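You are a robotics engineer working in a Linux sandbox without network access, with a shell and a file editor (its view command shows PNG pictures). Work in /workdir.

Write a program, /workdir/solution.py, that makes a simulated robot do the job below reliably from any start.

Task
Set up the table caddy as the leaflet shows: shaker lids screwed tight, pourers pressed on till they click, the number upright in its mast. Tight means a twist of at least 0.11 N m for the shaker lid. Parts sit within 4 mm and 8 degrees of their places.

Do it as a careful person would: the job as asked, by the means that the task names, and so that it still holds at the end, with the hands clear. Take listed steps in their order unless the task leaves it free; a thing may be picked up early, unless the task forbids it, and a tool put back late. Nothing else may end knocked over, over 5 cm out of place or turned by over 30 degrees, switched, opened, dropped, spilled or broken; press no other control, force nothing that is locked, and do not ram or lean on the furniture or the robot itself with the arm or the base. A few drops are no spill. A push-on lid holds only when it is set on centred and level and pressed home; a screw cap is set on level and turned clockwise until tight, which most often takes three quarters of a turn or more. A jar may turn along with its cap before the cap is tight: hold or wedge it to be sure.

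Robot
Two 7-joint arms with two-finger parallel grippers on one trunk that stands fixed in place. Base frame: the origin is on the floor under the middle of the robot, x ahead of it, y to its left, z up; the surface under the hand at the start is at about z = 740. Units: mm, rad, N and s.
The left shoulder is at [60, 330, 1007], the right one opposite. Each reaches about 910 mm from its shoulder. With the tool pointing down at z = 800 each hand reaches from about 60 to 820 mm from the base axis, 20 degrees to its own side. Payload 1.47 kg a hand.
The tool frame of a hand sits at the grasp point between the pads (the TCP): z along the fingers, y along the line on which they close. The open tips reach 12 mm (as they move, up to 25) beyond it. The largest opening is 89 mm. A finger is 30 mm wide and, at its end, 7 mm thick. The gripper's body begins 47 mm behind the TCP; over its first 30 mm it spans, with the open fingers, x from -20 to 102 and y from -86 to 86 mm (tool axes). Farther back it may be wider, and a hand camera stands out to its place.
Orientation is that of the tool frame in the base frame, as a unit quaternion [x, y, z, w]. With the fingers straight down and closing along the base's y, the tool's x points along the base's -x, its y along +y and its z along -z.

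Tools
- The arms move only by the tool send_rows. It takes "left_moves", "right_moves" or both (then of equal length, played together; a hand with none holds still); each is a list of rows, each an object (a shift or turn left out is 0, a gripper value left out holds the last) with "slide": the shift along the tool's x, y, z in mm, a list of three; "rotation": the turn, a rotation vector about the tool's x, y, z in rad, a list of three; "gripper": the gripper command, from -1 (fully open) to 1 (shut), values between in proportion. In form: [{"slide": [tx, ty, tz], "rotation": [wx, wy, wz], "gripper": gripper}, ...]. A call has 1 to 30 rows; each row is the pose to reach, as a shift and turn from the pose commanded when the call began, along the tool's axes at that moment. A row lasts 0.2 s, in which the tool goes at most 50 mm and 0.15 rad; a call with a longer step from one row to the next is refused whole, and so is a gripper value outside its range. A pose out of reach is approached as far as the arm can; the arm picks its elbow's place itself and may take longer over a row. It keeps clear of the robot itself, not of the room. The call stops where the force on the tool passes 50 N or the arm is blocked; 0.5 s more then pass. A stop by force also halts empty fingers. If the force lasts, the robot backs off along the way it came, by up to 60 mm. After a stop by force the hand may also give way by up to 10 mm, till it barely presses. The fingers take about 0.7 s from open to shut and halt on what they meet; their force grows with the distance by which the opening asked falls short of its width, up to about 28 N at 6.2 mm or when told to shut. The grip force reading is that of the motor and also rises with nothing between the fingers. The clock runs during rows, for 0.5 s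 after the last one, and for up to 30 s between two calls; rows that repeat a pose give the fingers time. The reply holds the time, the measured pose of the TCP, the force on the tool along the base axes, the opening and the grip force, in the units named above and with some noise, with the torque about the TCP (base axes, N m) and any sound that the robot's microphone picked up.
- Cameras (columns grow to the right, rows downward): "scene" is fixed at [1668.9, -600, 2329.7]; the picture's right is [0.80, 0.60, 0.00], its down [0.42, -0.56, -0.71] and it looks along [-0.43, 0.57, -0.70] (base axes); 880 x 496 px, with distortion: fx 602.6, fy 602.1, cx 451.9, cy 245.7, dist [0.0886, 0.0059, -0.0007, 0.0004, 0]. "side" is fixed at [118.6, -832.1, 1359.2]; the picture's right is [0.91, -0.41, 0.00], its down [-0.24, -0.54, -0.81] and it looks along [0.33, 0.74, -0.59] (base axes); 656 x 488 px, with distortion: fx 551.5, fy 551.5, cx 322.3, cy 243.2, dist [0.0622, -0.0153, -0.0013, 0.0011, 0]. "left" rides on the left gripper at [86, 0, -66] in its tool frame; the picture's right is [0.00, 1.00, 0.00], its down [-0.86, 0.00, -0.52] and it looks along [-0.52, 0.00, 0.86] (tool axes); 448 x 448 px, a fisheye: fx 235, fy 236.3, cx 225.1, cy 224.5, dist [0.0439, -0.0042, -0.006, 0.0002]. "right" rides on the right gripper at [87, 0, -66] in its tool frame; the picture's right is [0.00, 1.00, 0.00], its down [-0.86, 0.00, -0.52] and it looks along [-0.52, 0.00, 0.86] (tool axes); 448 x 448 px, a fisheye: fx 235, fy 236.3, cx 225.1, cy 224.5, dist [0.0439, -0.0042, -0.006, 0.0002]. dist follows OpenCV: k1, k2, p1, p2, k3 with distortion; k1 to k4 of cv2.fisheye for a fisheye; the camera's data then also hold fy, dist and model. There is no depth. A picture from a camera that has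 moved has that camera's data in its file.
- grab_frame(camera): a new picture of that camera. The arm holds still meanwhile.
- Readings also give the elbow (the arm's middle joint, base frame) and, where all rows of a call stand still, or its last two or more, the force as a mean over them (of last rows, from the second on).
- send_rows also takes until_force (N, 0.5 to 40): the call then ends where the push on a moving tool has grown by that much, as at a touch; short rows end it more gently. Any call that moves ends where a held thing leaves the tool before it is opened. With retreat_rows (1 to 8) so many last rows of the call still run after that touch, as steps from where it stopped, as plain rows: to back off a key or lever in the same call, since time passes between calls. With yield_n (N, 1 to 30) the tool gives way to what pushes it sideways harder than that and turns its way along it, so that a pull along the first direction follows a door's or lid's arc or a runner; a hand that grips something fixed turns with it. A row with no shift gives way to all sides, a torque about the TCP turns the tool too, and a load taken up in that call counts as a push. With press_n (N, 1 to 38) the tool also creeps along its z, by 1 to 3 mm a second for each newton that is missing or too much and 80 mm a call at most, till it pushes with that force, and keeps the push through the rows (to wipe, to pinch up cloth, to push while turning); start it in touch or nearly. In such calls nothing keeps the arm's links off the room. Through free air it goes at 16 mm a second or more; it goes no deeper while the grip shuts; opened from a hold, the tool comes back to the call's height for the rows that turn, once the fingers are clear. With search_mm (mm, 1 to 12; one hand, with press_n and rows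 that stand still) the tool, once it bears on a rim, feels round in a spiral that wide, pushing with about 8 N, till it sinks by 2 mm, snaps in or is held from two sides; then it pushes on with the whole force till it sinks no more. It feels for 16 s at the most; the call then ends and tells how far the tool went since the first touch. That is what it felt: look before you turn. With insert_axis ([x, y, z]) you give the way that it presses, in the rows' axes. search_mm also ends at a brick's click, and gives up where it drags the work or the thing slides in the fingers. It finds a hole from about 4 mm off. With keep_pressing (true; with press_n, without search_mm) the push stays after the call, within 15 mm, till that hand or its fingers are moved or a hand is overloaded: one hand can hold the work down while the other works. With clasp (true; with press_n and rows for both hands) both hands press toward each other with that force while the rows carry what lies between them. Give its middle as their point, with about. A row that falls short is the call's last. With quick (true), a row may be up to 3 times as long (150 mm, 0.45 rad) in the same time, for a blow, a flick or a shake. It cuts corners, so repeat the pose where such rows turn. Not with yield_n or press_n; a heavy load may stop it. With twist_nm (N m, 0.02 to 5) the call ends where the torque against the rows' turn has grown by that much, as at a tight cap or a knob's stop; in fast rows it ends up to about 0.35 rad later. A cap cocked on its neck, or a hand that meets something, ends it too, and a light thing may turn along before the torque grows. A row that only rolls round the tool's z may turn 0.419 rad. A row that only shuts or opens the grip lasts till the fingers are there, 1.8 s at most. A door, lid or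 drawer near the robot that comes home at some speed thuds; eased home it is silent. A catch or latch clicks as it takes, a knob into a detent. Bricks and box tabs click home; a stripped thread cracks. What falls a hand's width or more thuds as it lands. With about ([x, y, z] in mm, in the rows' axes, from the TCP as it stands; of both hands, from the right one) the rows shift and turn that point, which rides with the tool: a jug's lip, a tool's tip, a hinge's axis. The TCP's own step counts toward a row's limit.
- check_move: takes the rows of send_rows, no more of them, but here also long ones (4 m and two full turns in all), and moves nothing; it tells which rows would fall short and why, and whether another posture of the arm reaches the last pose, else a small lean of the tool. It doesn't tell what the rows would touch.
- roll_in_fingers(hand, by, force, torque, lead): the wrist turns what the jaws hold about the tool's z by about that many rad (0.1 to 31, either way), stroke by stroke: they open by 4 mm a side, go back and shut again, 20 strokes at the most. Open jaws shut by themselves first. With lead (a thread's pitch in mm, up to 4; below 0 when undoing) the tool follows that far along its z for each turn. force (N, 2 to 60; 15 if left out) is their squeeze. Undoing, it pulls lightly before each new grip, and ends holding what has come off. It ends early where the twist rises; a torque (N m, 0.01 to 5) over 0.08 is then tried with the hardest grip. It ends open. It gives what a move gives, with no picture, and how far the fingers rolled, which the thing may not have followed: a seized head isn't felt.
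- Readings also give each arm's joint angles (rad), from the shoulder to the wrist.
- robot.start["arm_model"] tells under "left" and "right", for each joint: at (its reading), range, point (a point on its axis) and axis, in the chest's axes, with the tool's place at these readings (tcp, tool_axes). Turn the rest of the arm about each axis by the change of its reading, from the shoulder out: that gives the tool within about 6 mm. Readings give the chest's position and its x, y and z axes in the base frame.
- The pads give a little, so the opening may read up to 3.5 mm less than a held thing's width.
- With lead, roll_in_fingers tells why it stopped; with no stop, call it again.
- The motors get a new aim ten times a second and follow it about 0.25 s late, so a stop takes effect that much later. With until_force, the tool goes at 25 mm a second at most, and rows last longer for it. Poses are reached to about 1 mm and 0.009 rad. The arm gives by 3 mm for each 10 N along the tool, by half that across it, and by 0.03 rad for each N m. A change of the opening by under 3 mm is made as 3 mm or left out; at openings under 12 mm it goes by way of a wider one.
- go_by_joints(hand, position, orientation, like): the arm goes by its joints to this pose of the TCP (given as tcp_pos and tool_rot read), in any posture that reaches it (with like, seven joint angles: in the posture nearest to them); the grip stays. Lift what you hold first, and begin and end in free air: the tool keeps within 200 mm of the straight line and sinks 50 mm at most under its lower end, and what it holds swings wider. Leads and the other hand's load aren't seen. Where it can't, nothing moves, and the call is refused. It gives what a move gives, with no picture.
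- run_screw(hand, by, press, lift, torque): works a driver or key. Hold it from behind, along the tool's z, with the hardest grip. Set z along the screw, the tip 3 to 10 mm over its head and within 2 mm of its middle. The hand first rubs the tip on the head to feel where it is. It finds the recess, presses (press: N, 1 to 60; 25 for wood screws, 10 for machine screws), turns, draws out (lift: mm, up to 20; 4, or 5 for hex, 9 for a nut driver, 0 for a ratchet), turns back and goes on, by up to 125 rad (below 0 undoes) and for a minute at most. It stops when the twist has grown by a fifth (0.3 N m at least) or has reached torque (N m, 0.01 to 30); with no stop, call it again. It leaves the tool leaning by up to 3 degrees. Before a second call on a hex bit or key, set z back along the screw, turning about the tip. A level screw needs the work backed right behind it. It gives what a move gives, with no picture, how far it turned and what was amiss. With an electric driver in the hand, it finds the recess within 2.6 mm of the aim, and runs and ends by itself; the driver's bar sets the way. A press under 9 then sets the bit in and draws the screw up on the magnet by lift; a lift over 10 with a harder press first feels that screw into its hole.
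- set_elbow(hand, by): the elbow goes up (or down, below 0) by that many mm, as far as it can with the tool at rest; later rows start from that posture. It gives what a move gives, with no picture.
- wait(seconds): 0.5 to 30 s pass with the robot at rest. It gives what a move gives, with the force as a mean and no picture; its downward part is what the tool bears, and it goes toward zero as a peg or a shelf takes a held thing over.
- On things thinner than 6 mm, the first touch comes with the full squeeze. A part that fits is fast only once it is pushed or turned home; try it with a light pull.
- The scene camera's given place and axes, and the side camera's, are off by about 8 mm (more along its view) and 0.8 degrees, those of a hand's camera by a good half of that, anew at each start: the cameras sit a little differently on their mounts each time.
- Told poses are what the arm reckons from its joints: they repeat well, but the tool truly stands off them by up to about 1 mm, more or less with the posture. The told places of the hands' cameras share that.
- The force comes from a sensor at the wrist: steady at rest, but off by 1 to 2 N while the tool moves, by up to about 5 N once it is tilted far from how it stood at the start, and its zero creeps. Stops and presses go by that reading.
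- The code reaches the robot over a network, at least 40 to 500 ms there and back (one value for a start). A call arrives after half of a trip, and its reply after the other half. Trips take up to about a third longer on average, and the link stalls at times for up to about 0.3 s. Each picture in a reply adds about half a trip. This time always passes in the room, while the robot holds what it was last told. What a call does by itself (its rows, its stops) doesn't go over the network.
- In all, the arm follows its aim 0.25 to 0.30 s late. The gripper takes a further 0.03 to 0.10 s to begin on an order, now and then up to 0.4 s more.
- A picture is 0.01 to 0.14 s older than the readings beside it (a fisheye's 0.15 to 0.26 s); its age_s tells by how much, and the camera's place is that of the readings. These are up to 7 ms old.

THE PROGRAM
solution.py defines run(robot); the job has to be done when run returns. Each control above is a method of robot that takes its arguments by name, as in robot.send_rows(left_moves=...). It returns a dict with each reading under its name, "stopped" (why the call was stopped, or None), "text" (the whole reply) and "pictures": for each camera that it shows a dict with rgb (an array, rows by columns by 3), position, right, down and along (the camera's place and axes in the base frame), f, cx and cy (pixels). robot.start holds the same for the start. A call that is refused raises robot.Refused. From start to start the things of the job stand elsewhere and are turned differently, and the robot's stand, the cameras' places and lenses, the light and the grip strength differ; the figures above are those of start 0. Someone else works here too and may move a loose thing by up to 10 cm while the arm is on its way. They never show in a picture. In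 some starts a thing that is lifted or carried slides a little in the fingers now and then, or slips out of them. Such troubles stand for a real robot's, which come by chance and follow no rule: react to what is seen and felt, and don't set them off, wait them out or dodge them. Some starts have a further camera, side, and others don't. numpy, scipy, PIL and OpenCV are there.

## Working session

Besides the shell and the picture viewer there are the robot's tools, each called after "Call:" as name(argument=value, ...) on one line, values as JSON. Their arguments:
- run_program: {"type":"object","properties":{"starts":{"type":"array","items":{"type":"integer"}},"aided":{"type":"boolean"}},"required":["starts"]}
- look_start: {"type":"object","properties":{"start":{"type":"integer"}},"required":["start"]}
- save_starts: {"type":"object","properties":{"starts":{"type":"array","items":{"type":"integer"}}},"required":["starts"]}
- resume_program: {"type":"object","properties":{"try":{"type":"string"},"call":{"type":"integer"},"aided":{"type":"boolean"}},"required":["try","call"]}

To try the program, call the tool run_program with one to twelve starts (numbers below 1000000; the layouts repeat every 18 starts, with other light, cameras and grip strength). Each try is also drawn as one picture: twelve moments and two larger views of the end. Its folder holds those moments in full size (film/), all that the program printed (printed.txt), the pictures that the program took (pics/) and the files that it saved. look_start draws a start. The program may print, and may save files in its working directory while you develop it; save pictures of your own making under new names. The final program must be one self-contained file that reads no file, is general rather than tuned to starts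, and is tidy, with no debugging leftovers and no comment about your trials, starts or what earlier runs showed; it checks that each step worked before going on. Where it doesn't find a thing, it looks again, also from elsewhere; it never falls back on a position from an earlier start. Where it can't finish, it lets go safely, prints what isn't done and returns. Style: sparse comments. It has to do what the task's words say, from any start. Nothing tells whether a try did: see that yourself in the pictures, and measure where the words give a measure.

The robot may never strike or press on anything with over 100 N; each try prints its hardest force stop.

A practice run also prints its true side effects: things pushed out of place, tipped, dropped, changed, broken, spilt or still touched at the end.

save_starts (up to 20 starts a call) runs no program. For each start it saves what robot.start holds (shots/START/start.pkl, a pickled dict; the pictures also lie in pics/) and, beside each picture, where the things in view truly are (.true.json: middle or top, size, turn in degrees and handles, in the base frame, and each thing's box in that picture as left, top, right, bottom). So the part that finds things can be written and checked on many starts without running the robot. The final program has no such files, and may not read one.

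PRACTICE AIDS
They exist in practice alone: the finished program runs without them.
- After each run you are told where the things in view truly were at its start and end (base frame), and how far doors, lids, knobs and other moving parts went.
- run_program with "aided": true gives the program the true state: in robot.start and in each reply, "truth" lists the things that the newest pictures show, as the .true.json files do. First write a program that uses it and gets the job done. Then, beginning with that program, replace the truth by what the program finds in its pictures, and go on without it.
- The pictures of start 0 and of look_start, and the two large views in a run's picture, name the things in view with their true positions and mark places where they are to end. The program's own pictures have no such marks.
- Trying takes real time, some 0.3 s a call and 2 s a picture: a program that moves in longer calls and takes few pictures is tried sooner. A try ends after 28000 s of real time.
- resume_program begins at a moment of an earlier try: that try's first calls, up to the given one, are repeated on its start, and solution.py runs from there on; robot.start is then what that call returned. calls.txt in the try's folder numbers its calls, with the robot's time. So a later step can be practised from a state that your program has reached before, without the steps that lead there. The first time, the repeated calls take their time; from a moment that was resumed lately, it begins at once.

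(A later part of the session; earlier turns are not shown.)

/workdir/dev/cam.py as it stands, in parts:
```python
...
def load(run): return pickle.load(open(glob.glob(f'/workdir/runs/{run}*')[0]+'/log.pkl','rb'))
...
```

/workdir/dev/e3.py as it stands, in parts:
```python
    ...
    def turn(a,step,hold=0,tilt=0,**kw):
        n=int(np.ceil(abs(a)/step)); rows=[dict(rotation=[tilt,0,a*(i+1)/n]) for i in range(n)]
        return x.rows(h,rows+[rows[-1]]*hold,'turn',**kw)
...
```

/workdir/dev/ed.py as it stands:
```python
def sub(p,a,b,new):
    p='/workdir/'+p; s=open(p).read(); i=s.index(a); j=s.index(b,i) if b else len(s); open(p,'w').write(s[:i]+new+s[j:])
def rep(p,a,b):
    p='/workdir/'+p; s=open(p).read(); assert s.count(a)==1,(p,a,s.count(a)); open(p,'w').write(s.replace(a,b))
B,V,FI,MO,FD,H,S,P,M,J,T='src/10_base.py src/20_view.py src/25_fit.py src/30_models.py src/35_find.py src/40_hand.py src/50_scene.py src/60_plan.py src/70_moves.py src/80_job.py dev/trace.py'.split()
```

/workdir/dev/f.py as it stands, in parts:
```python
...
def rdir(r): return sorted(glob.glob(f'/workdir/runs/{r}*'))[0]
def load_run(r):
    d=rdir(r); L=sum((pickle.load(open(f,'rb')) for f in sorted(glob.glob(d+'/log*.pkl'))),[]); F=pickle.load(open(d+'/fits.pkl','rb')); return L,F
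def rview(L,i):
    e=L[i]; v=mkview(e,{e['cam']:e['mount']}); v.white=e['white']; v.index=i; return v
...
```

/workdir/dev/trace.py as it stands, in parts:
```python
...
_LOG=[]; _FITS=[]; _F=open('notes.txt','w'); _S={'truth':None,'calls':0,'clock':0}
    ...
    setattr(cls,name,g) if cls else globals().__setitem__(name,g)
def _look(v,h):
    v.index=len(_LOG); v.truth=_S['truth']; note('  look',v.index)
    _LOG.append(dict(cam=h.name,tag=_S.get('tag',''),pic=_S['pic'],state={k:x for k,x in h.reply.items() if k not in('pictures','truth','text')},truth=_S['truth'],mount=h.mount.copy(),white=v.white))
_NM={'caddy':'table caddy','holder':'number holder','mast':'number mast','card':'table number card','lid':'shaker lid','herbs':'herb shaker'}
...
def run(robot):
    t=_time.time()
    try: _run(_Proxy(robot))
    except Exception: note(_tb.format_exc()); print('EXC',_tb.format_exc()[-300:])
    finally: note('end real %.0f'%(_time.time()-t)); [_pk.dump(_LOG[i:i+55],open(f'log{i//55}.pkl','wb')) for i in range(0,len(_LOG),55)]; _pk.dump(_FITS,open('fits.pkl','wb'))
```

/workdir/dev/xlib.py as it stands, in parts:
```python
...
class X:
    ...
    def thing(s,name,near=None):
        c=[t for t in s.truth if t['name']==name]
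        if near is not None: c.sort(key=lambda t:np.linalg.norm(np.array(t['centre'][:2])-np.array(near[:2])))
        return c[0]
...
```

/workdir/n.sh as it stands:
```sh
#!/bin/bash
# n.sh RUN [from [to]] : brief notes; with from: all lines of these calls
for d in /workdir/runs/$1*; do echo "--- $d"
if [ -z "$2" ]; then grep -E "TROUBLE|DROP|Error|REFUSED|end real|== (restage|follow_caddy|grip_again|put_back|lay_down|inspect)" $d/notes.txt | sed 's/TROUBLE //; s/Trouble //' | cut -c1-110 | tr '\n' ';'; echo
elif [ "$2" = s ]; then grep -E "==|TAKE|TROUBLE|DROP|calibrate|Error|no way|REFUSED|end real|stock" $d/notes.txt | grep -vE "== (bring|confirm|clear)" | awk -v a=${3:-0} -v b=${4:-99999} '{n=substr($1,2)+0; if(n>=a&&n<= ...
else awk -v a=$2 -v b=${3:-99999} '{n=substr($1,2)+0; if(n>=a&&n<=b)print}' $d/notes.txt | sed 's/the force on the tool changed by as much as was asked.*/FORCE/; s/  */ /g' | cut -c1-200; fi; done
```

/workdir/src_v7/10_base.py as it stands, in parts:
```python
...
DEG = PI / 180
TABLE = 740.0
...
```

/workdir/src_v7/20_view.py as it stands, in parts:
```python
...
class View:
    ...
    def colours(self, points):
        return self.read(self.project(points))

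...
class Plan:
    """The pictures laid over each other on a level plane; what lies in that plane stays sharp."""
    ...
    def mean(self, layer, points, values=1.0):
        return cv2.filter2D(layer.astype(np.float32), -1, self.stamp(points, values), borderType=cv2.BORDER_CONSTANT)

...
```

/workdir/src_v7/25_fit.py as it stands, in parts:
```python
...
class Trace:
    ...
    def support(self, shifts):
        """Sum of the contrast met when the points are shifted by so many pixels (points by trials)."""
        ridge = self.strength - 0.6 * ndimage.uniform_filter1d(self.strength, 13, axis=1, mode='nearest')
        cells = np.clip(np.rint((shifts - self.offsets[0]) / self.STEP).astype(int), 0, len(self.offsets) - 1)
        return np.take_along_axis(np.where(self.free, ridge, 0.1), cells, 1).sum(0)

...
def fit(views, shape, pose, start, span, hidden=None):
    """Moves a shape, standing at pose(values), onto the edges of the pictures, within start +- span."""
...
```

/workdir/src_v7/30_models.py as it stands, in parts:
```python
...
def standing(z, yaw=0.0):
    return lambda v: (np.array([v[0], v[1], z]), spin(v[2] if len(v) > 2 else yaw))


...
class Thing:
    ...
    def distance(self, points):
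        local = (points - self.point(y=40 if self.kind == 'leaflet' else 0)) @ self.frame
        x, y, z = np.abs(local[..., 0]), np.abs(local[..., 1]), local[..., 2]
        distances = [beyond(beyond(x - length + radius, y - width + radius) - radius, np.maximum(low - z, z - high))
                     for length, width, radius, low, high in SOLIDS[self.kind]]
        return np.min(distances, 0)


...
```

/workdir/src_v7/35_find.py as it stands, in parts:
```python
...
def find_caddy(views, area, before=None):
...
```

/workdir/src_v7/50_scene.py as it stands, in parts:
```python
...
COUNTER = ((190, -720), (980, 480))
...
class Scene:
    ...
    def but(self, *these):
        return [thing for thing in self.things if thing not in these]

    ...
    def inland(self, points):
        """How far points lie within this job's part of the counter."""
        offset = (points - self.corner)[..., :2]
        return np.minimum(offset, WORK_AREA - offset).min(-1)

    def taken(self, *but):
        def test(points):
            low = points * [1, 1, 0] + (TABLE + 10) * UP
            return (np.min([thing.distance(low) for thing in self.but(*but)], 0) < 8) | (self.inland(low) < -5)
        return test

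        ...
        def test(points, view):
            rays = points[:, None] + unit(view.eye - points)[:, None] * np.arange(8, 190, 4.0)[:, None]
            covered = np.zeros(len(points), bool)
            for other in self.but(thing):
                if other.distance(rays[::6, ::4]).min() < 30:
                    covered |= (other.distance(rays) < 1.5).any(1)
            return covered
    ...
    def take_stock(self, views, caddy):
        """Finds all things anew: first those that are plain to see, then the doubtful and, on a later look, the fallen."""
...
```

```bash
cd /workdir && for s in 155 146 148 149 150 152 153 154 159 160; do d=runs/041_start$s; echo "$s $(stat -c %y $d/notes.txt | cut -c12-19) $(tail -1 $d/notes.txt | cut -c1-110) | $(tail -c 200 $d/printed.txt | tr '\n' ';')"; done; stat -c %y runs/041_start1{47,51}/notes.txt; df -h /workdir | tail -1; du -sh runs; ./n.sh 041_start147 497 510 | grep -v " fit \| look" | sed 's/F \[.*w [0-9.]*//' | cut -c1-230
```

```text
155 10:06:10 [72 113s] calibrate [ 3.2  4.4  2.   0.3  0.7 -0.1] [691.3 -72.    1.6] [0.18, 0.15, 0.18, 0.28, 0.38, 0.32] | 
146 10:07:42 [67 94s]   fit 7 card v 8 (4, 4, 0, 0, 0, 4) score 0.60 seen 1.98 d [0.8 0.4 0. ]  | 
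148 10:06:29 [68 104s] calibrate [ 1.8  1.1 -1.   0.3 -0.3  0.1] [419.7 -39.6   3.7] [0.2, 0.25, 0.2, 0.26, 0.33, 0.36] | 
149 10:07:35 [70 97s]   fit 7 card v 9 (4, 4, 0, 0, 0, 4) score 0.59 seen 2.65 d [ 0.7 -0.3  0. ]  | 
150 10:06:40 [70 89s] calibrate [ -0.4  -0.6 -10.2  -0.8   0.7  -1.2] [641.8 -27.    4.7] [0.2, 0.2, 0.21, 0.32, 0.36, 0.54 | 
152 10:06:30 [69 106s] calibrate [ 0.6  2.1 -5.6 -0.6  0.5 -0.1] [643.8  13.5   3.2] [0.17, 0.21, 0.18, 0.21, 0.32, 0.37] | 
153 10:06:20 [68 88s] calibrate [-0.2 -2.8 -7.4  0.   0.   0.1] [672.4 -41.6   4.7] [0.21, 0.15, 0.24, 0.26, 0.45, 0.41] | 
154 10:06:16 [71 85s] calibrate [ -0.2   2.2 -13.1   0.4   0.7   0.1] [513.7 -76.6   3.5] [0.24, 0.6, 0.21, 0.24, 0.33, 0.3 | 
159 10:07:34 [70 96s]   fit 2 chili v 8 (4, 4, 0, 0, 0, 0) score 0.41 seen 4.00 d [ 2.3 -0.2  0. ]  | 
160 10:06:44 [71 93s] calibrate [ 1.2  2.  -6.2 -0.5  0.6 -0.6] [ 525.2 -142.2    4.7] [0.19, 0.21, 0.19, 0.27, 0.28, 0.3] | 
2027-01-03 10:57:23.296877147 +0000
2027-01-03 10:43:33.884846833 +0000
/dev/vda        252G  3.7G   78G   5% /
2.2G	runs
--- /workdir/runs/041_start147
[497 952s] > r 3 [ 323.1 -190. 769.2] 20.1 -7.8  j 0.5 -0.0 -0.0 2.7 0.0 0.6 0.1 
[498 953s] > r 1 {'g': 0.02} [ 323. -189.9 767. ] 20.1 -7.8  j 0.5 -0.0 -0.0 2.7 0.0 0.6 0.1 
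[499 955s] > r 6 [ 322.8 -189.8 816.9] 20.1 -7.8  j 0.5 -0.2 -0.0 2.7 0.0 0.8 0.1 
[500 957s] > r 4 [ 322.8 -189.7 854. ] 20.1 -7.8  j 0.5 -0.3 -0.0 2.7 0.0 0.9 0.1 
[501 959s] > r 0 {'off': 0.6} [ 319.2 -258. 910.1] 13.1 0.0  j 0.3 -0.7 0.0 2.8 0.0 1.0 0.0 
[502 960s] > r 0 {'off': 0.5} [ 316.3 -320. 966.5] -15.1 0.2  j 0.0 -0.8 0.0 2.7 0.0 1.2 0.3 
[503 961s] > r 0 {'off': 0.8} [ 313.4 -382.2 1022.8] -43.1 0.2  j -0.2 -0.8 0.0 2.5 0.0 1.4 0.5 
[504 963s] > r 0 {'off': 0.4} [ 310.3 -449.9 1050.3] -50.1 -0.1  j -0.5 -0.7 0.0 2.4 0.0 1.4 0.4 
[504 963s] TAKE pourer left cost 1.3 yaw 20 lean 55 set 20
[505 965s] > l 1 {'g': -0.1} [ 310. 449.9 1049.8] 50.1 0.1  j -0.5 -0.7 0.0 2.4 0.0 1.4 0.4 
[506 967s] > l 0 {'off': 0.5} [ 311.6 321. 1021.8] 44.0 11.0  j 0.1 -0.9 0.1 2.6 -0.1 1.3 0.9 
[507 969s] > l 0 {'off': 0.6} [312.9 192.6 975.9] 38.2 21.9  j 0.6 -0.7 0.2 2.7 -0.3 1.1 1.5 
[508 971s] > l 0 {'off': 0.5} [314.7 64.3 929. ] 32.1 33.1  j 0.8 -0.3 0.3 2.5 -0.6 1.0 2.0 
[509 973s] > l 0 {'off': 0.5} [316.4 -64. 883. ] 25.9 43.9  j 1.8 0.3 -0.5 2.1 -0.7 1.1 2.2 
[509 973s] REFUSED go_by_joints it found no way there; nothing moved
[510 974s] > l 7 [317.2 -99.4 871. ] 24.6 47.0 : the arm wo
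[510 974s] TROUBLE Trouble the left hand was stopped: out of reach
[510 974s] == clear
```

```bash
cd /workdir && uptime; free -m | head -3; dmesg 2>/dev/null | grep -i -c "out of memory\|oom"; dmesg 2>/dev/null | grep -i "killed process" | tail -3 | cut -c1-200; ps aux --sort=-rss | head -4 | cut -c1-150; cat src/20_view.py | sed -n 1,72p; sed -n 1,135p src/35_find.py
```

```text
 11:23:15 up  3:59,  0 users,  load average: 0.01, 0.02, 0.24
               total        used        free      shared  buff/cache   available
Mem:            3984         279        3798          13          61        3705
Swap:              0           0           0
0
USER       PID %CPU %MEM    VSZ   RSS TTY      STAT START   TIME COMMAND
root         1  0.6  0.3  65600 13452 ?        S<Ll 07:23   1:38 /process_api --firecracker-init --addr 0.0.0.0:2024 --max-ws-buffer-size 32768 --bloc
agent     4053  0.0  0.1   7112  4240 ?        R    11:23   0:00 ps aux --sort=-rss


# ---------------------------------------------------------------- pictures

def fingertip(opening):
    return np.sqrt(55 ** 2 - (opening / 2 - 9) ** 2) - 30


def finger_prisms(opening):
    """Corners of the convex pieces of both fingers, in tool axes."""
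    pad = [(0, 0), (7.5, 0), (7.5, -38), (0, -38)]
    back = [(7, -12), (13, -12), (22, -42), (0, -52), (0, -38)]
    link = [(0, -45), (22, -38), (42, -54), (42, -76), (-12, -76)]
    return [np.array([(x, side * (opening / 2 + y), fingertip(opening) + z) for y, z in piece for x in (-15, 15)])
            for piece in (pad, back, link) for side in (-1, 1)]


class View:
    """A picture of a hand's fisheye, with the geometry to measure in it."""

    def __init__(self, picture, tcp, tool, opening, mount):
        self.rgb = picture['rgb'].astype(np.float32)
        self.white = np.ones(3, np.float32)
        self.tcp, self.tool = tcp, tool
        frame = np.array([picture['right'], picture['down'], picture['along']], float).T
        self.told = np.array(picture['position'], float), Rotation.from_matrix(frame).as_matrix()
        self.focal = np.array([picture['f'], picture['fy']])
        self.centre = np.array([picture['cx'], picture['cy']])
        self.dist = np.array(picture['dist'])
        self.correct(mount)
        self.free = np.zeros(self.rgb.shape[:2], np.uint8)
        cv2.circle(self.free, tuple(self.centre.astype(int).tolist()), 236, 1, -1)
        self.free[:3] = self.free[:, :3] = self.free[:, -3:] = self.free[352:] = 0
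        for corners in finger_prisms(opening):
            hull = cv2.convexHull(self.project(tcp + corners @ tool.T).astype(np.int32))
            cv2.fillConvexPoly(self.free, hull, 0)
            cv2.polylines(self.free, [hull], True, 0, 18)

    def correct(self, mount):
        """Applies the camera's mounting error: a shift in mm and a turn in hundredths of a rad."""
        place, frame = self.told
        self.eye = place + frame @ mount[:3]
        self.frame = frame @ Rotation.from_rotvec(mount[3:] / 100).as_matrix()

    def project(self, points):
        q = (points - self.eye) @ self.frame
        off = np.hypot(q[..., 0], q[..., 1]) + 1e-9
        angle = np.minimum(np.arctan2(off, q[..., 2]), 1.45)
        bent = angle * np.polyval(np.r_[self.dist[::-1], 1], angle ** 2)
        return q[..., :2] * (bent / off)[..., None] * self.focal + self.centre

    def read(self, pixels):
        """Colours at these pixels, with the counter as white, and whether the gripper leaves them free."""
        grid = pixels.reshape(-1, pixels.shape[-2], 2).astype(np.float32)
        colour = cv2.remap(self.rgb, grid, None, cv2.INTER_CUBIC) / self.white
        free = cv2.remap(self.free, grid, None, cv2.INTER_NEAREST) > 0
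        return np.maximum(colour, 0).reshape(*pixels.shape[:-1], 3), free.reshape(pixels.shape[:-1])

    def colours(self, points):
        return self.read(self.project(points))

    def counter_colours(self):
        x, y = np.meshgrid(*[np.arange(-240, 241, 12.0) + middle for middle in self.eye[:2] - 50 * self.tool[:2, 0]])
        colour, free = self.colours(np.dstack([x, y, np.full_like(x, TABLE)]))
        colour = colour[free] * self.white if free.any() else self.rgb.reshape(-1, 3)
        low, high = np.percentile(colour.sum(1), (50, 85))
        return colour[(colour.sum(1) >= low) & (colour.sum(1) <= high)]

    def balance(self, tint):
        self.white = (tint * np.median(self.counter_colours() / tint)).astype(np.float32)




# ---------------------------------------------------------------- finding things

def redness(colour):
    return np.log((colour[..., 0] + 0.05) / (colour[..., 1] + 0.05))


def yellowness(colour):
    return np.log((colour[..., 1] + 0.05) / (colour[..., 2] + 0.05))


def black(colour):
    return (colour.max(-1) < 0.45) & (np.abs(redness(colour)) < 0.2)


def showing(views, point):
    return [view for view in views if view.colours(point[None])[1].all()] or views


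def nearest_views(views, point, count=5):
    point = np.array(point, float)
    return sorted(showing(views, point), key=lambda view: np.linalg.norm((view.eye - point) * [1, 1, 0.5]))[:count]


def jar_name(views, jar, kind):
    """Tells a jar by the colour of its label, in the pictures that face it best."""
    radius, heights = {'shaker': (24, (26, 29, 43, 46)), 'cruet': (21, (37, 40, 61, 64))}[kind]
    middle = jar.position + np.mean(heights) * jar.frame[:, 2]

    def size(view):
        eye = (view.eye - middle) @ jar.frame
        return np.hypot(*eye[:2]) / (eye @ eye)

    samples = [np.zeros((1, 3))]
    for view in sorted(showing(views, middle), key=size)[-5:]:
        eye = (view.eye - middle) @ jar.frame
        near_side = radius * heading(np.arctan2(eye[1], eye[0]) + np.linspace(-0.7, 0.7, 9))
        colour, free = view.colours(jar.position + np.vstack([near_side + z * UP for z in heights]) @ jar.frame.T)
        samples.append(colour[free])
    colour = np.median(np.vstack(samples), 0)
    red, yellow, light = redness(colour), yellowness(colour), colour.mean()
    if kind == 'cruet':
        return 'oil' if yellow > 0.6 else 'vinegar' if red > 0.25 and light < 0.42 else None
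    return 'chili' if red > 0.4 else 'herbs' if red < -0.16 else 'cheese' if light > 0.36 and yellow < 0.3 else None


def share(views, found, points, test):
    """The share of a thing's points whose colour passes the test."""
    colours = (view.colours(found.position + points @ found.frame.T) for view in views)
    passed = np.hstack([test(colour)[free] for colour, free in colours])
    return passed.sum() / max(len(passed), 1)


def name_of(views, found, kind):
    """What a thing of this kind is by its colours; None if they do not suit it."""
    if kind in JARS:
        return jar_name(views, found, kind)
    if kind == 'mast':
        post = line((0, 0, 10), (0, 0, 135))[:, 0]
        return kind if share(nearest_views(views, found.position), found, post, black) > 0.5 else None
    if kind == 'card':
        bands = [line((-26, y, 55), (26, y, 55))[:, 0] for y in (-2.5, -1.5, 1.5, 2.5)]
        red = max(share([view], found, band, lambda colour: redness(colour) > 0.2)
                  for view in nearest_views(views, found.position) for band in bands)
        return kind if red > 0.5 else None
    return kind


def hole_depth(views, found):
    """How much darker a lid's holes are than the metal on both sides of them."""
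    holes = np.array([(*hole, 18.3) for hole in LID_HOLES])
    around = holes + 4.2 * heading(np.arange(6) * PI / 3)[:, None]
    depths = []
    for view in views:
        colour, free = view.colours(found.position + np.vstack([holes[None], around]) @ found.frame.T)
        shade = np.log(colour.mean(2) + 0.1)
        depths += list(((shade[1:4] + shade[4:]).min(0) / 2 - shade[0])[free.all(0)])
    return np.median(depths) if len(depths) > 5 else 0.0


def fit_lid(views, pose, start, span, hidden=None):
    """Fits a lid whose turn is the last of the values; the score includes the darkness of its holes."""
    fits = [fit(views, lid_shape, pose, [*start, turn * DEG], [*span, 8 * DEG], hidden) for turn in (-15, 0, 15)]
    for found in fits:
        found.score += np.clip(2 * hole_depth(views, found) - 0.2, -0.3, 0.15)
    return max(fits, key=score_of)


def fit_pourer(views, place, span):
    fits = [fit(views, pourer_shape, resting('pourer'), place, (span, span))]
    for pose in resting('pourer', 90), resting('pourer', 116):
        turned = [fit(views, pourer_shape, pose, [*place, turn * PI / 4], (span, span, PI / 8)) for turn in range(8)]
        found = fit(views, pourer_shape, pose, max(turned, key=score_of).values, (2, 2, 6 * DEG))
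        past_tip = fit(views, lambda eye: flanks([(2.5, 50), (2.5, 75)], eye), pose, found.values, (1.5, 1.5, DEG))
        fits.append(replace(found, score=found.score + min(0.25 - past_tip.score, 0)))
    best = max(fits, key=score_of)
    best.score += min(share(views, best, ring(7, 8)[:, 0], black) - 0.6, 0)
    return best


def score_of(found):
    return found.score


def best_turn(plan, yaws, score, count=1):
    best, best_yaw = -np.inf, 0.0
    for yaw in yaws:
        scores = score(spin(yaw))
        best, best_yaw = np.maximum(best, scores), np.where(scores > best, yaw, best_yaw)
    return [np.r_[plan.points[cell][:2], best_yaw[cell]] for cell, _ in plan.peaks(best, count, 40)]


def turns_from(before):
    """The yaws to try for a thing; one that was seen before is not turned end for end."""
    return before.yaw + np.arange(-90, 90, 3) * DEG if before else np.arange(0, 360, 3) * DEG


def find_caddy(views, area, before=None):
    plan = Plan(views, CADDY_TOP, *area, 3.0)
    wood = plan.share(lambda c: (redness(c) > 0.12) & (redness(c) < 0.6) & (yellowness(c) > 0))
    yellow = plan.share(lambda c: yellowness(c) > 0.4)
    inside = np.vstack([oblong(210 - 2 * k, 140 - 2 * k)[:, 0] for k in (5, 15, 30)])
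    outside, tag = oblong(245, 175)[:, 0], line((-88, 4, 0), (-48, 4, 0))[:, 0]
    return best_turn(plan, turns_from(before), lambda turn: (
        plan.match(CADDY_RIM @ turn.T) + 0.15 * plan.mean(yellow, tag @ turn.T)
        + 0.4 * (plan.mean(wood, inside @ turn.T) - plan.mean(wood, outside @ turn.T))))[0]


def find_holder(views, area, taken, before=None):
    """The holder's x axis runs from the mast to the card."""
    rim, card, head = (Plan(views, TABLE + z, *area) for z in (22, 67, 146))
    dark, free, laden = head.share(black), ~taken(rim.points), 0.0 if before else 0.5
    bar, around = oblong(60, 6, centre=(-45, 0))[:, 0], oblong(96, 40, centre=(-45, 0))[:, 0]
    places = best_turn(rim, turns_from(before), lambda turn: free * (
```

```bash
cd /workdir && cat src/25_fit.py; sed -n 136,190p src/35_find.py; cd dev; cat > /tmp/q.py <<'EOF'
from f import *
import resource,tracemalloc
L=pickle.load(open(rdir('041_start151')+'/log0.pkl','rb'))[:13]; vs=[rview(L,i) for i in range(1,13)]
rss=lambda:resource.getrusage(0).ru_maxrss//1024
print('base',rss()); tracemalloc.start()
def w(n):
    f=getattr(sol,n)
    def g(*a):
        tracemalloc.reset_peak(); t=time.time(); r=f(*a); print(n,a[2] if n=='find_loose' else '',tracemalloc.get_traced_memory()[1]>>20,'MB rss',rss(),'%.1fs'%(time.time()-t)); return r
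    setattr(sol,n,g)
for n in 'find_caddy find_corner find_leaflet find_holder find_loose find_fallen'.split(): w(n)
sc=Scene(); sc.take_stock(vs,fit(vs,caddy_shape,standing(TABLE),sol.find_caddy(vs,COUNTER),(6,6,3*DEG)))
EOF
PYTHONPATH=.:$PYTHONPATH python3 /tmp/q.py
```

```text
# ---------------------------------------------------------------- fitting outlines to pictures

class Trace:
    """The contrast across each point of an outline, within so many pixels of where it is expected."""

    STEP = 0.5

    def __init__(self, view, edges, reach, hidden=None):
        self.at = view.project(edges[:, 0])
        along = view.project(edges[:, 0] + edges[:, 1]) - self.at
        along /= np.linalg.norm(along, axis=1, keepdims=True) + 1e-9
        self.normal = along[:, ::-1] * [1, -1]
        self.offsets = np.arange(-reach, reach + 0.1, self.STEP)
        across = self.at[:, None] + self.offsets[:, None] * self.normal[:, None]
        colour, free = view.read(np.array([across + side * along[:, None] for side in (-1.5, 0, 1.5)]))
        colour = colour.mean(0)
        slope = ndimage.gaussian_filter1d(colour, 1.5, axis=1, order=1, mode='nearest') / self.STEP
        level = ndimage.gaussian_filter1d(colour.mean(2), 5, axis=1, mode='nearest') + 0.15
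        self.size = np.linalg.norm(slope, axis=2)
        self.free = free[1] & ~hidden(edges[:, 0], view)[:, None] if hidden else free[1]
        self.strength = self.free * self.size / (self.size + 0.07 * level)
        self.seen = self.free[:, len(self.offsets) // 2]

    def support(self, shifts):
        """Sum of the contrast met when the points are shifted by so many pixels (points by trials)."""
        ridge = self.strength - 0.6 * ndimage.uniform_filter1d(self.strength, 13, axis=1, mode='nearest')
        cells = np.clip(np.rint((shifts - self.offsets[0]) / self.STEP).astype(int), 0, len(self.offsets) - 1)
        return np.take_along_axis(np.where(self.free, ridge, 0.1), cells, 1).sum(0)

    def nearest(self, within):
        """Offset and weight of the best edge near each point."""
        left, here, right = self.size[:, :-2], self.size[:, 1:-1], self.size[:, 2:]
        nearness = np.clip(1 - (self.offsets[1:-1] / within) ** 2, 0, 1)
        merit = (here > left) * (here >= right) * self.strength[:, 1:-1] * nearness
        rows, best = np.arange(len(merit)), merit.argmax(1)
        left, here, right = left[rows, best], here[rows, best], right[rows, best]
        fraction = np.clip(0.5 * (left - right) / np.minimum(left - 2 * here + right, -1e-9), -1, 1)
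        return self.offsets[best + 1] + fraction * self.STEP, merit[rows, best] ** 2


@dataclass
class Fit:
    values: np.ndarray
    score: float
    seen: float
    position: np.ndarray
    frame: np.ndarray


def fit(views, shape, pose, start, span, hidden=None):
    """Moves a shape, standing at pose(values), onto the edges of the pictures, within start +- span."""
    values, span = np.array(start, float), np.array(span, float)

    def trace(reach=None):
        position, frame = pose(values)
        nudged = [pose(values + nudge) for nudge in np.diag(span / 100)]
        traces, slopes = [], []
        for view in views:
            local = shape((view.eye - position) @ frame)
            edges = placed(local, position, frame)
            moved = np.stack([view.project(p + local[:, 0] @ f.T) - view.project(edges[:, 0]) for p, f in nudged], 2) * 100
            wide = reach or min(np.ceil(np.percentile(np.linalg.norm(moved, axis=1).sum(1), 90)) + 4, 70)
            traces.append(Trace(view, edges, wide, hidden))
            slopes.append(np.einsum('nik,ni->nk', moved, traces[-1].normal))
        return traces, slopes

    traces, slopes = trace()
    counts = np.clip(np.percentile(np.abs(np.vstack(slopes)), 85, axis=0) / 0.7, 1, 12000 ** (1 / len(span)) / 2)
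    trials = np.stack(np.meshgrid(*[np.linspace(-1, 1, 2 * int(n) + 1) for n in counts]), -1).reshape(-1, len(span))
    values += span * trials[np.argmax(sum(t.support(s @ trials.T) for t, s in zip(traces, slopes)))]
    for within in (3.0, 2.0, 1.5, 1.5):
        traces, slopes = trace(6)
        offsets, weights = np.hstack([t.nearest(within) for t in traces])
        slope = np.vstack(slopes)
        values += span * np.linalg.solve(slope.T * weights @ slope + 2 * np.eye(len(span)), slope.T * weights @ offsets)
    seen = np.hstack([t.seen for t in traces])
    return Fit(values, np.sqrt(weights).sum() / max(seen.sum(), 15), seen.mean() * len(views), *pose(values))
        rim.match(oblong(160, 50) @ turn.T) + laden * card.match(oblong(60, 3, centre=(40, 0)) @ turn.T)
        + laden * (head.mean(dark, bar @ turn.T) - head.mean(dark, around @ turn.T))), 5 if before else 1)
    return max((fit(nearest_views(views, [*place[:2], TABLE]), holder_shape, standing(TABLE), place, (6, 6, 4 * DEG))
                for place in places), key=score_of)


def find_corner(views, area):
    """The counter's near right corner."""
    plan = Plan(views, TABLE, *area, 4.0)
    x, y = plan.points[0, :, 0], plan.points[:, 0, 1]
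    front = x[np.argmax(plan.edges.real[y > -450].mean(0) * (x < 560))]
    end = y[np.argmin(plan.edges.real[:, (x > front) & (x < front + 350)].mean(1) * (y < -450))]
    return np.array([front, end, TABLE])


def find_leaflet(views, area):
    plan = Plan(views, TABLE, *area, 4.0)
    paper = plan.share(lambda c: (yellowness(c) < -0.05) & (c.mean(-1) > 0.55))
    edge, behind, before = (line((-200, y, 0), (200, y, 0)) for y in (0, 20, -20))
    ends = np.vstack([line((x, 10, 0), (x, 40, 0))[:, 0] for x in (-225, 225)])
    places = best_turn(plan, np.arange(-120, -59, 2) * DEG, lambda turn: (
        plan.match(edge @ turn.T) + plan.mean(paper, behind[:, 0] @ turn.T) - plan.mean(paper, before[:, 0] @ turn.T)
        - 0.2 * plan.mean(paper, ends @ turn.T)), 3)
    return max((fit(views, leaflet_shape, leaning, place, (8, 30, 2 * DEG)) for place in places), key=score_of)


def find_loose(views, area, kind, taken):
    """Jars, lids or pourers on the counter as (name, fit); taken tells which places other things fill."""
    plan = Plan(views, TABLE + (66.4 if kind in JARS else 15), *area)
    if kind == 'cruet':
        score = (plan.match(ring(21.1)) + Plan(views, TABLE + 83, *area).match(ring(12.4))) / 2
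    elif kind == 'pourer':
        light = plan.share(lambda c: c.mean(-1) > 0.5)
        score = plan.mean(plan.share(black), round_body((2, 0), (5, 0), (8, 0))) + plan.mean(light, ring(28)[:, 0]) - 1
    else:
        score = plan.match(ring(18.3 if kind == 'shaker' else 22.7))
    found = []
    for cell, strength in plan.peaks(np.where(taken(plan.points), -1, score), 7, 30):
        place = plan.points[cell][:2]
        near = nearest_views(views, plan.points[cell], 4)
        if kind == 'lid':
            best = fit_lid(near[:3], standing(TABLE), place, (4, 4))
        elif kind == 'pourer':
            best = fit_pourer(near, place, 5)
        else:
            best = fit(near, SHAPES[kind], standing(TABLE), place, (6, 6))
        found.append((name_of(views, best, kind), replace(best, score=0.7 * best.score + 0.3 * strength)))
    return found


def find_fallen(views, area, kind, taken):
    """Like find_loose, for the rests in which a part only ends up by falling."""
    found = []
    for pitch in [pitch for pitch in RESTS[kind] if pitch or kind in FLAT]:
        pose, shape = resting(kind, pitch), shape_of(kind, pitch)
base 131
find_caddy  55 MB rss 195 4.2s
find_corner  31 MB rss 195 0.2s
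find_leaflet  17 MB rss 195 1.4s
find_holder  230 MB rss 392 12.6s
find_loose shaker 125 MB rss 392 2.1s
find_loose cruet 178 MB rss 392 2.8s
find_loose lid 125 MB rss 392 3.9s
find_loose pourer 125 MB rss 392 23.5s
```

```bash
cd /workdir && sed -n '/^class Plan/,$p' src/20_view.py
```

```text
class Plan:
    """The pictures laid over each other on a level plane; what lies in that plane stays sharp."""

    def __init__(self, views, z, low, high, step=2.0):
        self.z, self.step = z, step
        x, y = np.meshgrid(np.arange(low[0], high[0], step), np.arange(low[1], high[1], step))
        self.points = np.dstack([x, y, np.full_like(x, z)])
        colours, edges, weights = [], 0, []
        for view in views:
            colour, free = view.colours(self.points)
            rise = np.maximum(view.eye[2] - z, 1) / np.linalg.norm(self.points - view.eye, axis=2)
            weight = ndimage.minimum_filter(free, 5) * np.clip((rise - 0.45) / 0.35, 0, 1)
            smooth = cv2.GaussianBlur(np.log(colour + 0.15), (0, 0), 0.8)
            slope = np.gradient(smooth, axis=1) + 1j * np.gradient(smooth, axis=0)
            edges = edges + weight * (slope ** 2).sum(2) / ((np.abs(slope) ** 2).sum(2) + 0.05 ** 2)
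            colours.append(colour)
            weights.append(weight)
        self.colours, self.weights = np.array(colours), np.array(weights, np.float32)
        self.edges = edges / (self.weights.sum(0) + 0.5)

    def share(self, test):
        """For each cell, the share of the pictures in which its colour passes the test."""
        return (test(self.colours) * self.weights).sum(0) / (self.weights.sum(0) + 0.3)

    def stamp(self, points, values):
        size = int(np.abs(points[:, :2]).max() / self.step) + 2
        cells = np.round(points[:, :2] / self.step).astype(int) + size
        kernel = np.zeros((2 * size + 1, 2 * size + 1), np.float32)
        np.add.at(kernel, (cells[:, 1], cells[:, 0]), values / len(points))
        return kernel

    def mean(self, layer, points, values=1.0):
        return cv2.filter2D(layer.astype(np.float32), -1, self.stamp(points, values), borderType=cv2.BORDER_CONSTANT)

    def match(self, edges):
        """How well the edges in the plane follow this outline, for each place of it."""
        way = -(edges[:, 1, 0] + 1j * edges[:, 1, 1]) ** 2
        return self.mean(self.edges.real, edges[:, 0], way.real) + self.mean(self.edges.imag, edges[:, 0], way.imag)

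    def peaks(self, score, count, apart):
        score = score.copy()
        for _ in range(count):
            cell = np.unravel_index(np.argmax(score), score.shape)
            yield cell, score[cell]
            score[np.linalg.norm(self.points - self.points[cell], axis=2) < apart] = -np.inf
```

```bash
cd /workdir/dev && cat > /tmp/e.py <<'EOF'
from ed import *
sub(V,"        self.z, self.step = z, step","    def stamp",'''        x, y = np.meshgrid(np.arange(low[0], high[0], step), np.arange(low[1], high[1], step))
        self.step, self.points = step, np.dstack([x, y, np.full_like(x, z)])
        self.layers, self.weight, edges = [], 0, 0
        for view in views:
            colour, free = view.colours(self.points)
            rise = np.maximum(view.eye[2] - z, 1) / np.linalg.norm(self.points - view.eye, axis=2)
            weight = ndimage.minimum_filter(free, 5) * np.clip((rise - 0.45) / 0.35, 0, 1).astype(np.float32)
            smooth = cv2.GaussianBlur(np.log(colour + 0.15), (0, 0), 0.8)
            slope = np.gradient(smooth, axis=1) + 1j * np.gradient(smooth, axis=0)
            edges += weight * (slope ** 2).sum(2) / ((np.abs(slope) ** 2).sum(2) + 0.05 ** 2)
            self.layers.append((colour.astype(np.float16), weight.astype(np.float16)))
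            self.weight += weight
        self.edges = edges / (self.weight + 0.5)

    def share(self, test):
        """For each cell, the share of the pictures in which its colour passes the test."""
        return sum(test(colour.astype(np.float32)) * weight.astype(np.float32) for colour, weight in self.layers) / (self.weight + 0.3)

''')
rep(FD,"""    rim, card, head = (Plan(views, TABLE + z, *area) for z in (22, 67, 146))
    dark, free, laden = head.share(black), ~taken(rim.points), 0.0 if before else 0.5
""","""    dark = Plan(views, TABLE + 146, *area).share(black)
    rim, card = (Plan(views, TABLE + z, *area) for z in (22, 67))
    free, laden = ~taken(rim.points), 0.0 if before else 0.5
""")
rep(FD,"(head.mean(dark, bar @ turn.T) - head.mean(dark, around @ turn.T))","(rim.mean(dark, bar @ turn.T) - rim.mean(dark, around @ turn.T))")
rep(S,"return (np.min([thing.distance(low) for thing in self.but(*but)], 0) < 8) | (self.inland(low) < -5)","return np.any([thing.distance(low) < 8 for thing in self.but(*but)], 0) | (self.inland(low) < -5)")
rep(FI,"    values += span * trials[np.argmax(sum(t.support(s @ trials.T) for t, s in zip(traces, slopes)))]\n",
"""    support = [sum(t.support(s @ some.T) for t, s in zip(traces, slopes)) for some in np.array_split(trials, len(trials) // 1500 + 1)]
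    values += span * trials[np.hstack(support).argmax()]
""")
rep(T,"    _LOG.append(dict(cam=h.name,","    _LOG.append(None); _put(dict(cam=h.name,")
rep(T,"def _look(v,h):","def _put(e):\n    with open(f'log{(len(_LOG)-1)//55}.pkl','ab') as f: _pk.dump([e],f)\ndef _look(v,h):")
rep(T," [_pk.dump(_LOG[i:i+55],open(f'log{i//55}.pkl','wb')) for i in range(0,len(_LOG),55)];","")
rep('dev/f.py',"L=sum((pickle.load(open(f,'rb')) for f in sorted(glob.glob(d+'/log*.pkl'))),[])","L=sum((_all(f) for f in sorted(glob.glob(d+'/log*.pkl'))),[])")
rep('dev/f.py',"def load_run(r):","def _all(f):\n    f=open(f,'rb'); L=[]\n    while f.peek(1): L+=pickle.load(f)\n    return L\ndef load_run(r):")
EOF
PYTHONPATH=.:$PYTHONPATH python3 /tmp/e.py; PYTHONPATH=.:$PYTHONPATH python3 /tmp/q.py; cd ..; grep -m1 "the arm wo" runs/041_start147/notes.txt | cut -c150-400; ./n.sh 041_start147 s 470 930 | grep -v stock | cut -c1-100; grep stock runs/041_start147/notes.txt | grep -o "pourer[^ ]*\|^\[[0-9]*" | tr '\n' ' '; grep -h "robot's body\|other arm" runs/0[34]*/notes.txt | cut -c1-60,150-330 | head
```

```text
base 131
find_caddy  28 MB rss 166 4.1s
find_corner  16 MB rss 166 0.2s
find_leaflet  10 MB rss 166 1.4s
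find_holder  94 MB rss 252 12.6s
find_loose shaker 63 MB rss 252 2.2s
find_loose cruet 94 MB rss 252 2.9s
find_loose lid 63 MB rss 252 4.1s
find_loose pourer 63 MB rss 252 24.1s
oached as far as the arm can': 'row 2 (row 2: the arm would meet the other arm; short by 17.0 mm and 0.035 rad)'}
--- /workdir/runs/041_start147
[471 902s] == press_pourer vinegar
[471 902s] == restage pourer 
[471 902s] TAKE pourer right cost 8.3 yaw 205 lean -8 set 20
[488 933s] == put_down right  
[504 963s] TAKE pourer left cost 1.3 yaw 20 lean 55 set 20
[509 973s] REFUSED go_by_joints it found no way there; nothing moved
[510 974s] TROUBLE Trouble the left hand was stopped: out of reach
[571 1062s] == press_pourer vinegar
[574 1087s] TAKE pourer left cost 4.3 yaw 19 lean 48 set 30
[579 1096s] REFUSED go_by_joints it found no way there; nothing moved
[580 1098s] TROUBLE Trouble the left hand was stopped: out of reach
[642 1190s] == press_pourer vinegar
[645 1214s] TAKE pourer left cost 6.5 yaw 23 lean 62 set 10
[650 1223s] REFUSED go_by_joints it found no way there; nothing moved
[651 1225s] TROUBLE Trouble the left hand was stopped: out of reach
[713 1318s] == press_pourer vinegar
[713 1318s] == restage pourer 
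[717 1344s] TAKE pourer left cost 0.4 yaw 21 lean 0 set 300
[725 1358s] TROUBLE Lost the pourer is not where it was
[786 1447s] == press_pourer vinegar
[786 1447s] == restage pourer 
[786 1447s] == shift_clear pourer
[789 1473s] TAKE pourer left cost 2.7 yaw 173 lean -8 set -140
[804 1500s] == put_down left  
[811 1514s] == restage pourer 
[811 1514s] TAKE pourer left cost 0.9 yaw 220 lean 16 set -60
[821 1531s] == put_down left  
[836 1557s] TAKE pourer right cost 1.9 yaw 300 lean 48 set 150
[843 1569s] TROUBLE Lost the pourer is not where it was
[910 1667s] == press_pourer vinegar
[910 1667s] == restage pourer 
[910 1667s] TAKE pourer right cost 2.2 yaw 123 lean 32 set 120
[927 1713s] == put_down right  
[70 pourer/90(608,-279) pourer/90(253,-265) [571 pourer*(460,-114) pourer/90(329,-186) [642 pourer*(461,-114) pourer/90(330,-185) [713 pourer*(461,-114) pourer/90(330,-185) [786 pourer*(461,-114) pourer/116(382,-120) [910 pourer*(460,-114) pourer/116(322,-120) [897 1655s]   check: left hand would fall short: row 12 (row the arm reaches the last pose)
[898 1655s]   check: left hand would fall short: row 10, 11, posture of the arm reaches the last pose)
[899 1655s]   check: left hand would fall short: row 10, 11, posture of the arm reaches the last pose)
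[510 974s]    > l 7  [317.2 -99.4 871. ] 24.6 47.0 F [-1.2, oached as far as the arm can': 'row 2 (row 2: the arm would meet the other arm; short by 17.0 mm and 0.035 rad)'}
[580 1098s]    > l 7  [ 316.2 -123.9  862.6] 21.9 42.9 F [-1approached as far as the arm can': 'row 3 (row 3: the arm would meet the other arm; short by 16.0 mm and 0.017 rad)'}
[651 1225s]    > l 7  [315.  -80.  876.1] 27.7 51.2 F [-1.3,roached as far as the arm can': 'row 1 (row 1: the arm would meet the other arm; short by 9.0 mm and 0.017 rad)'}
```

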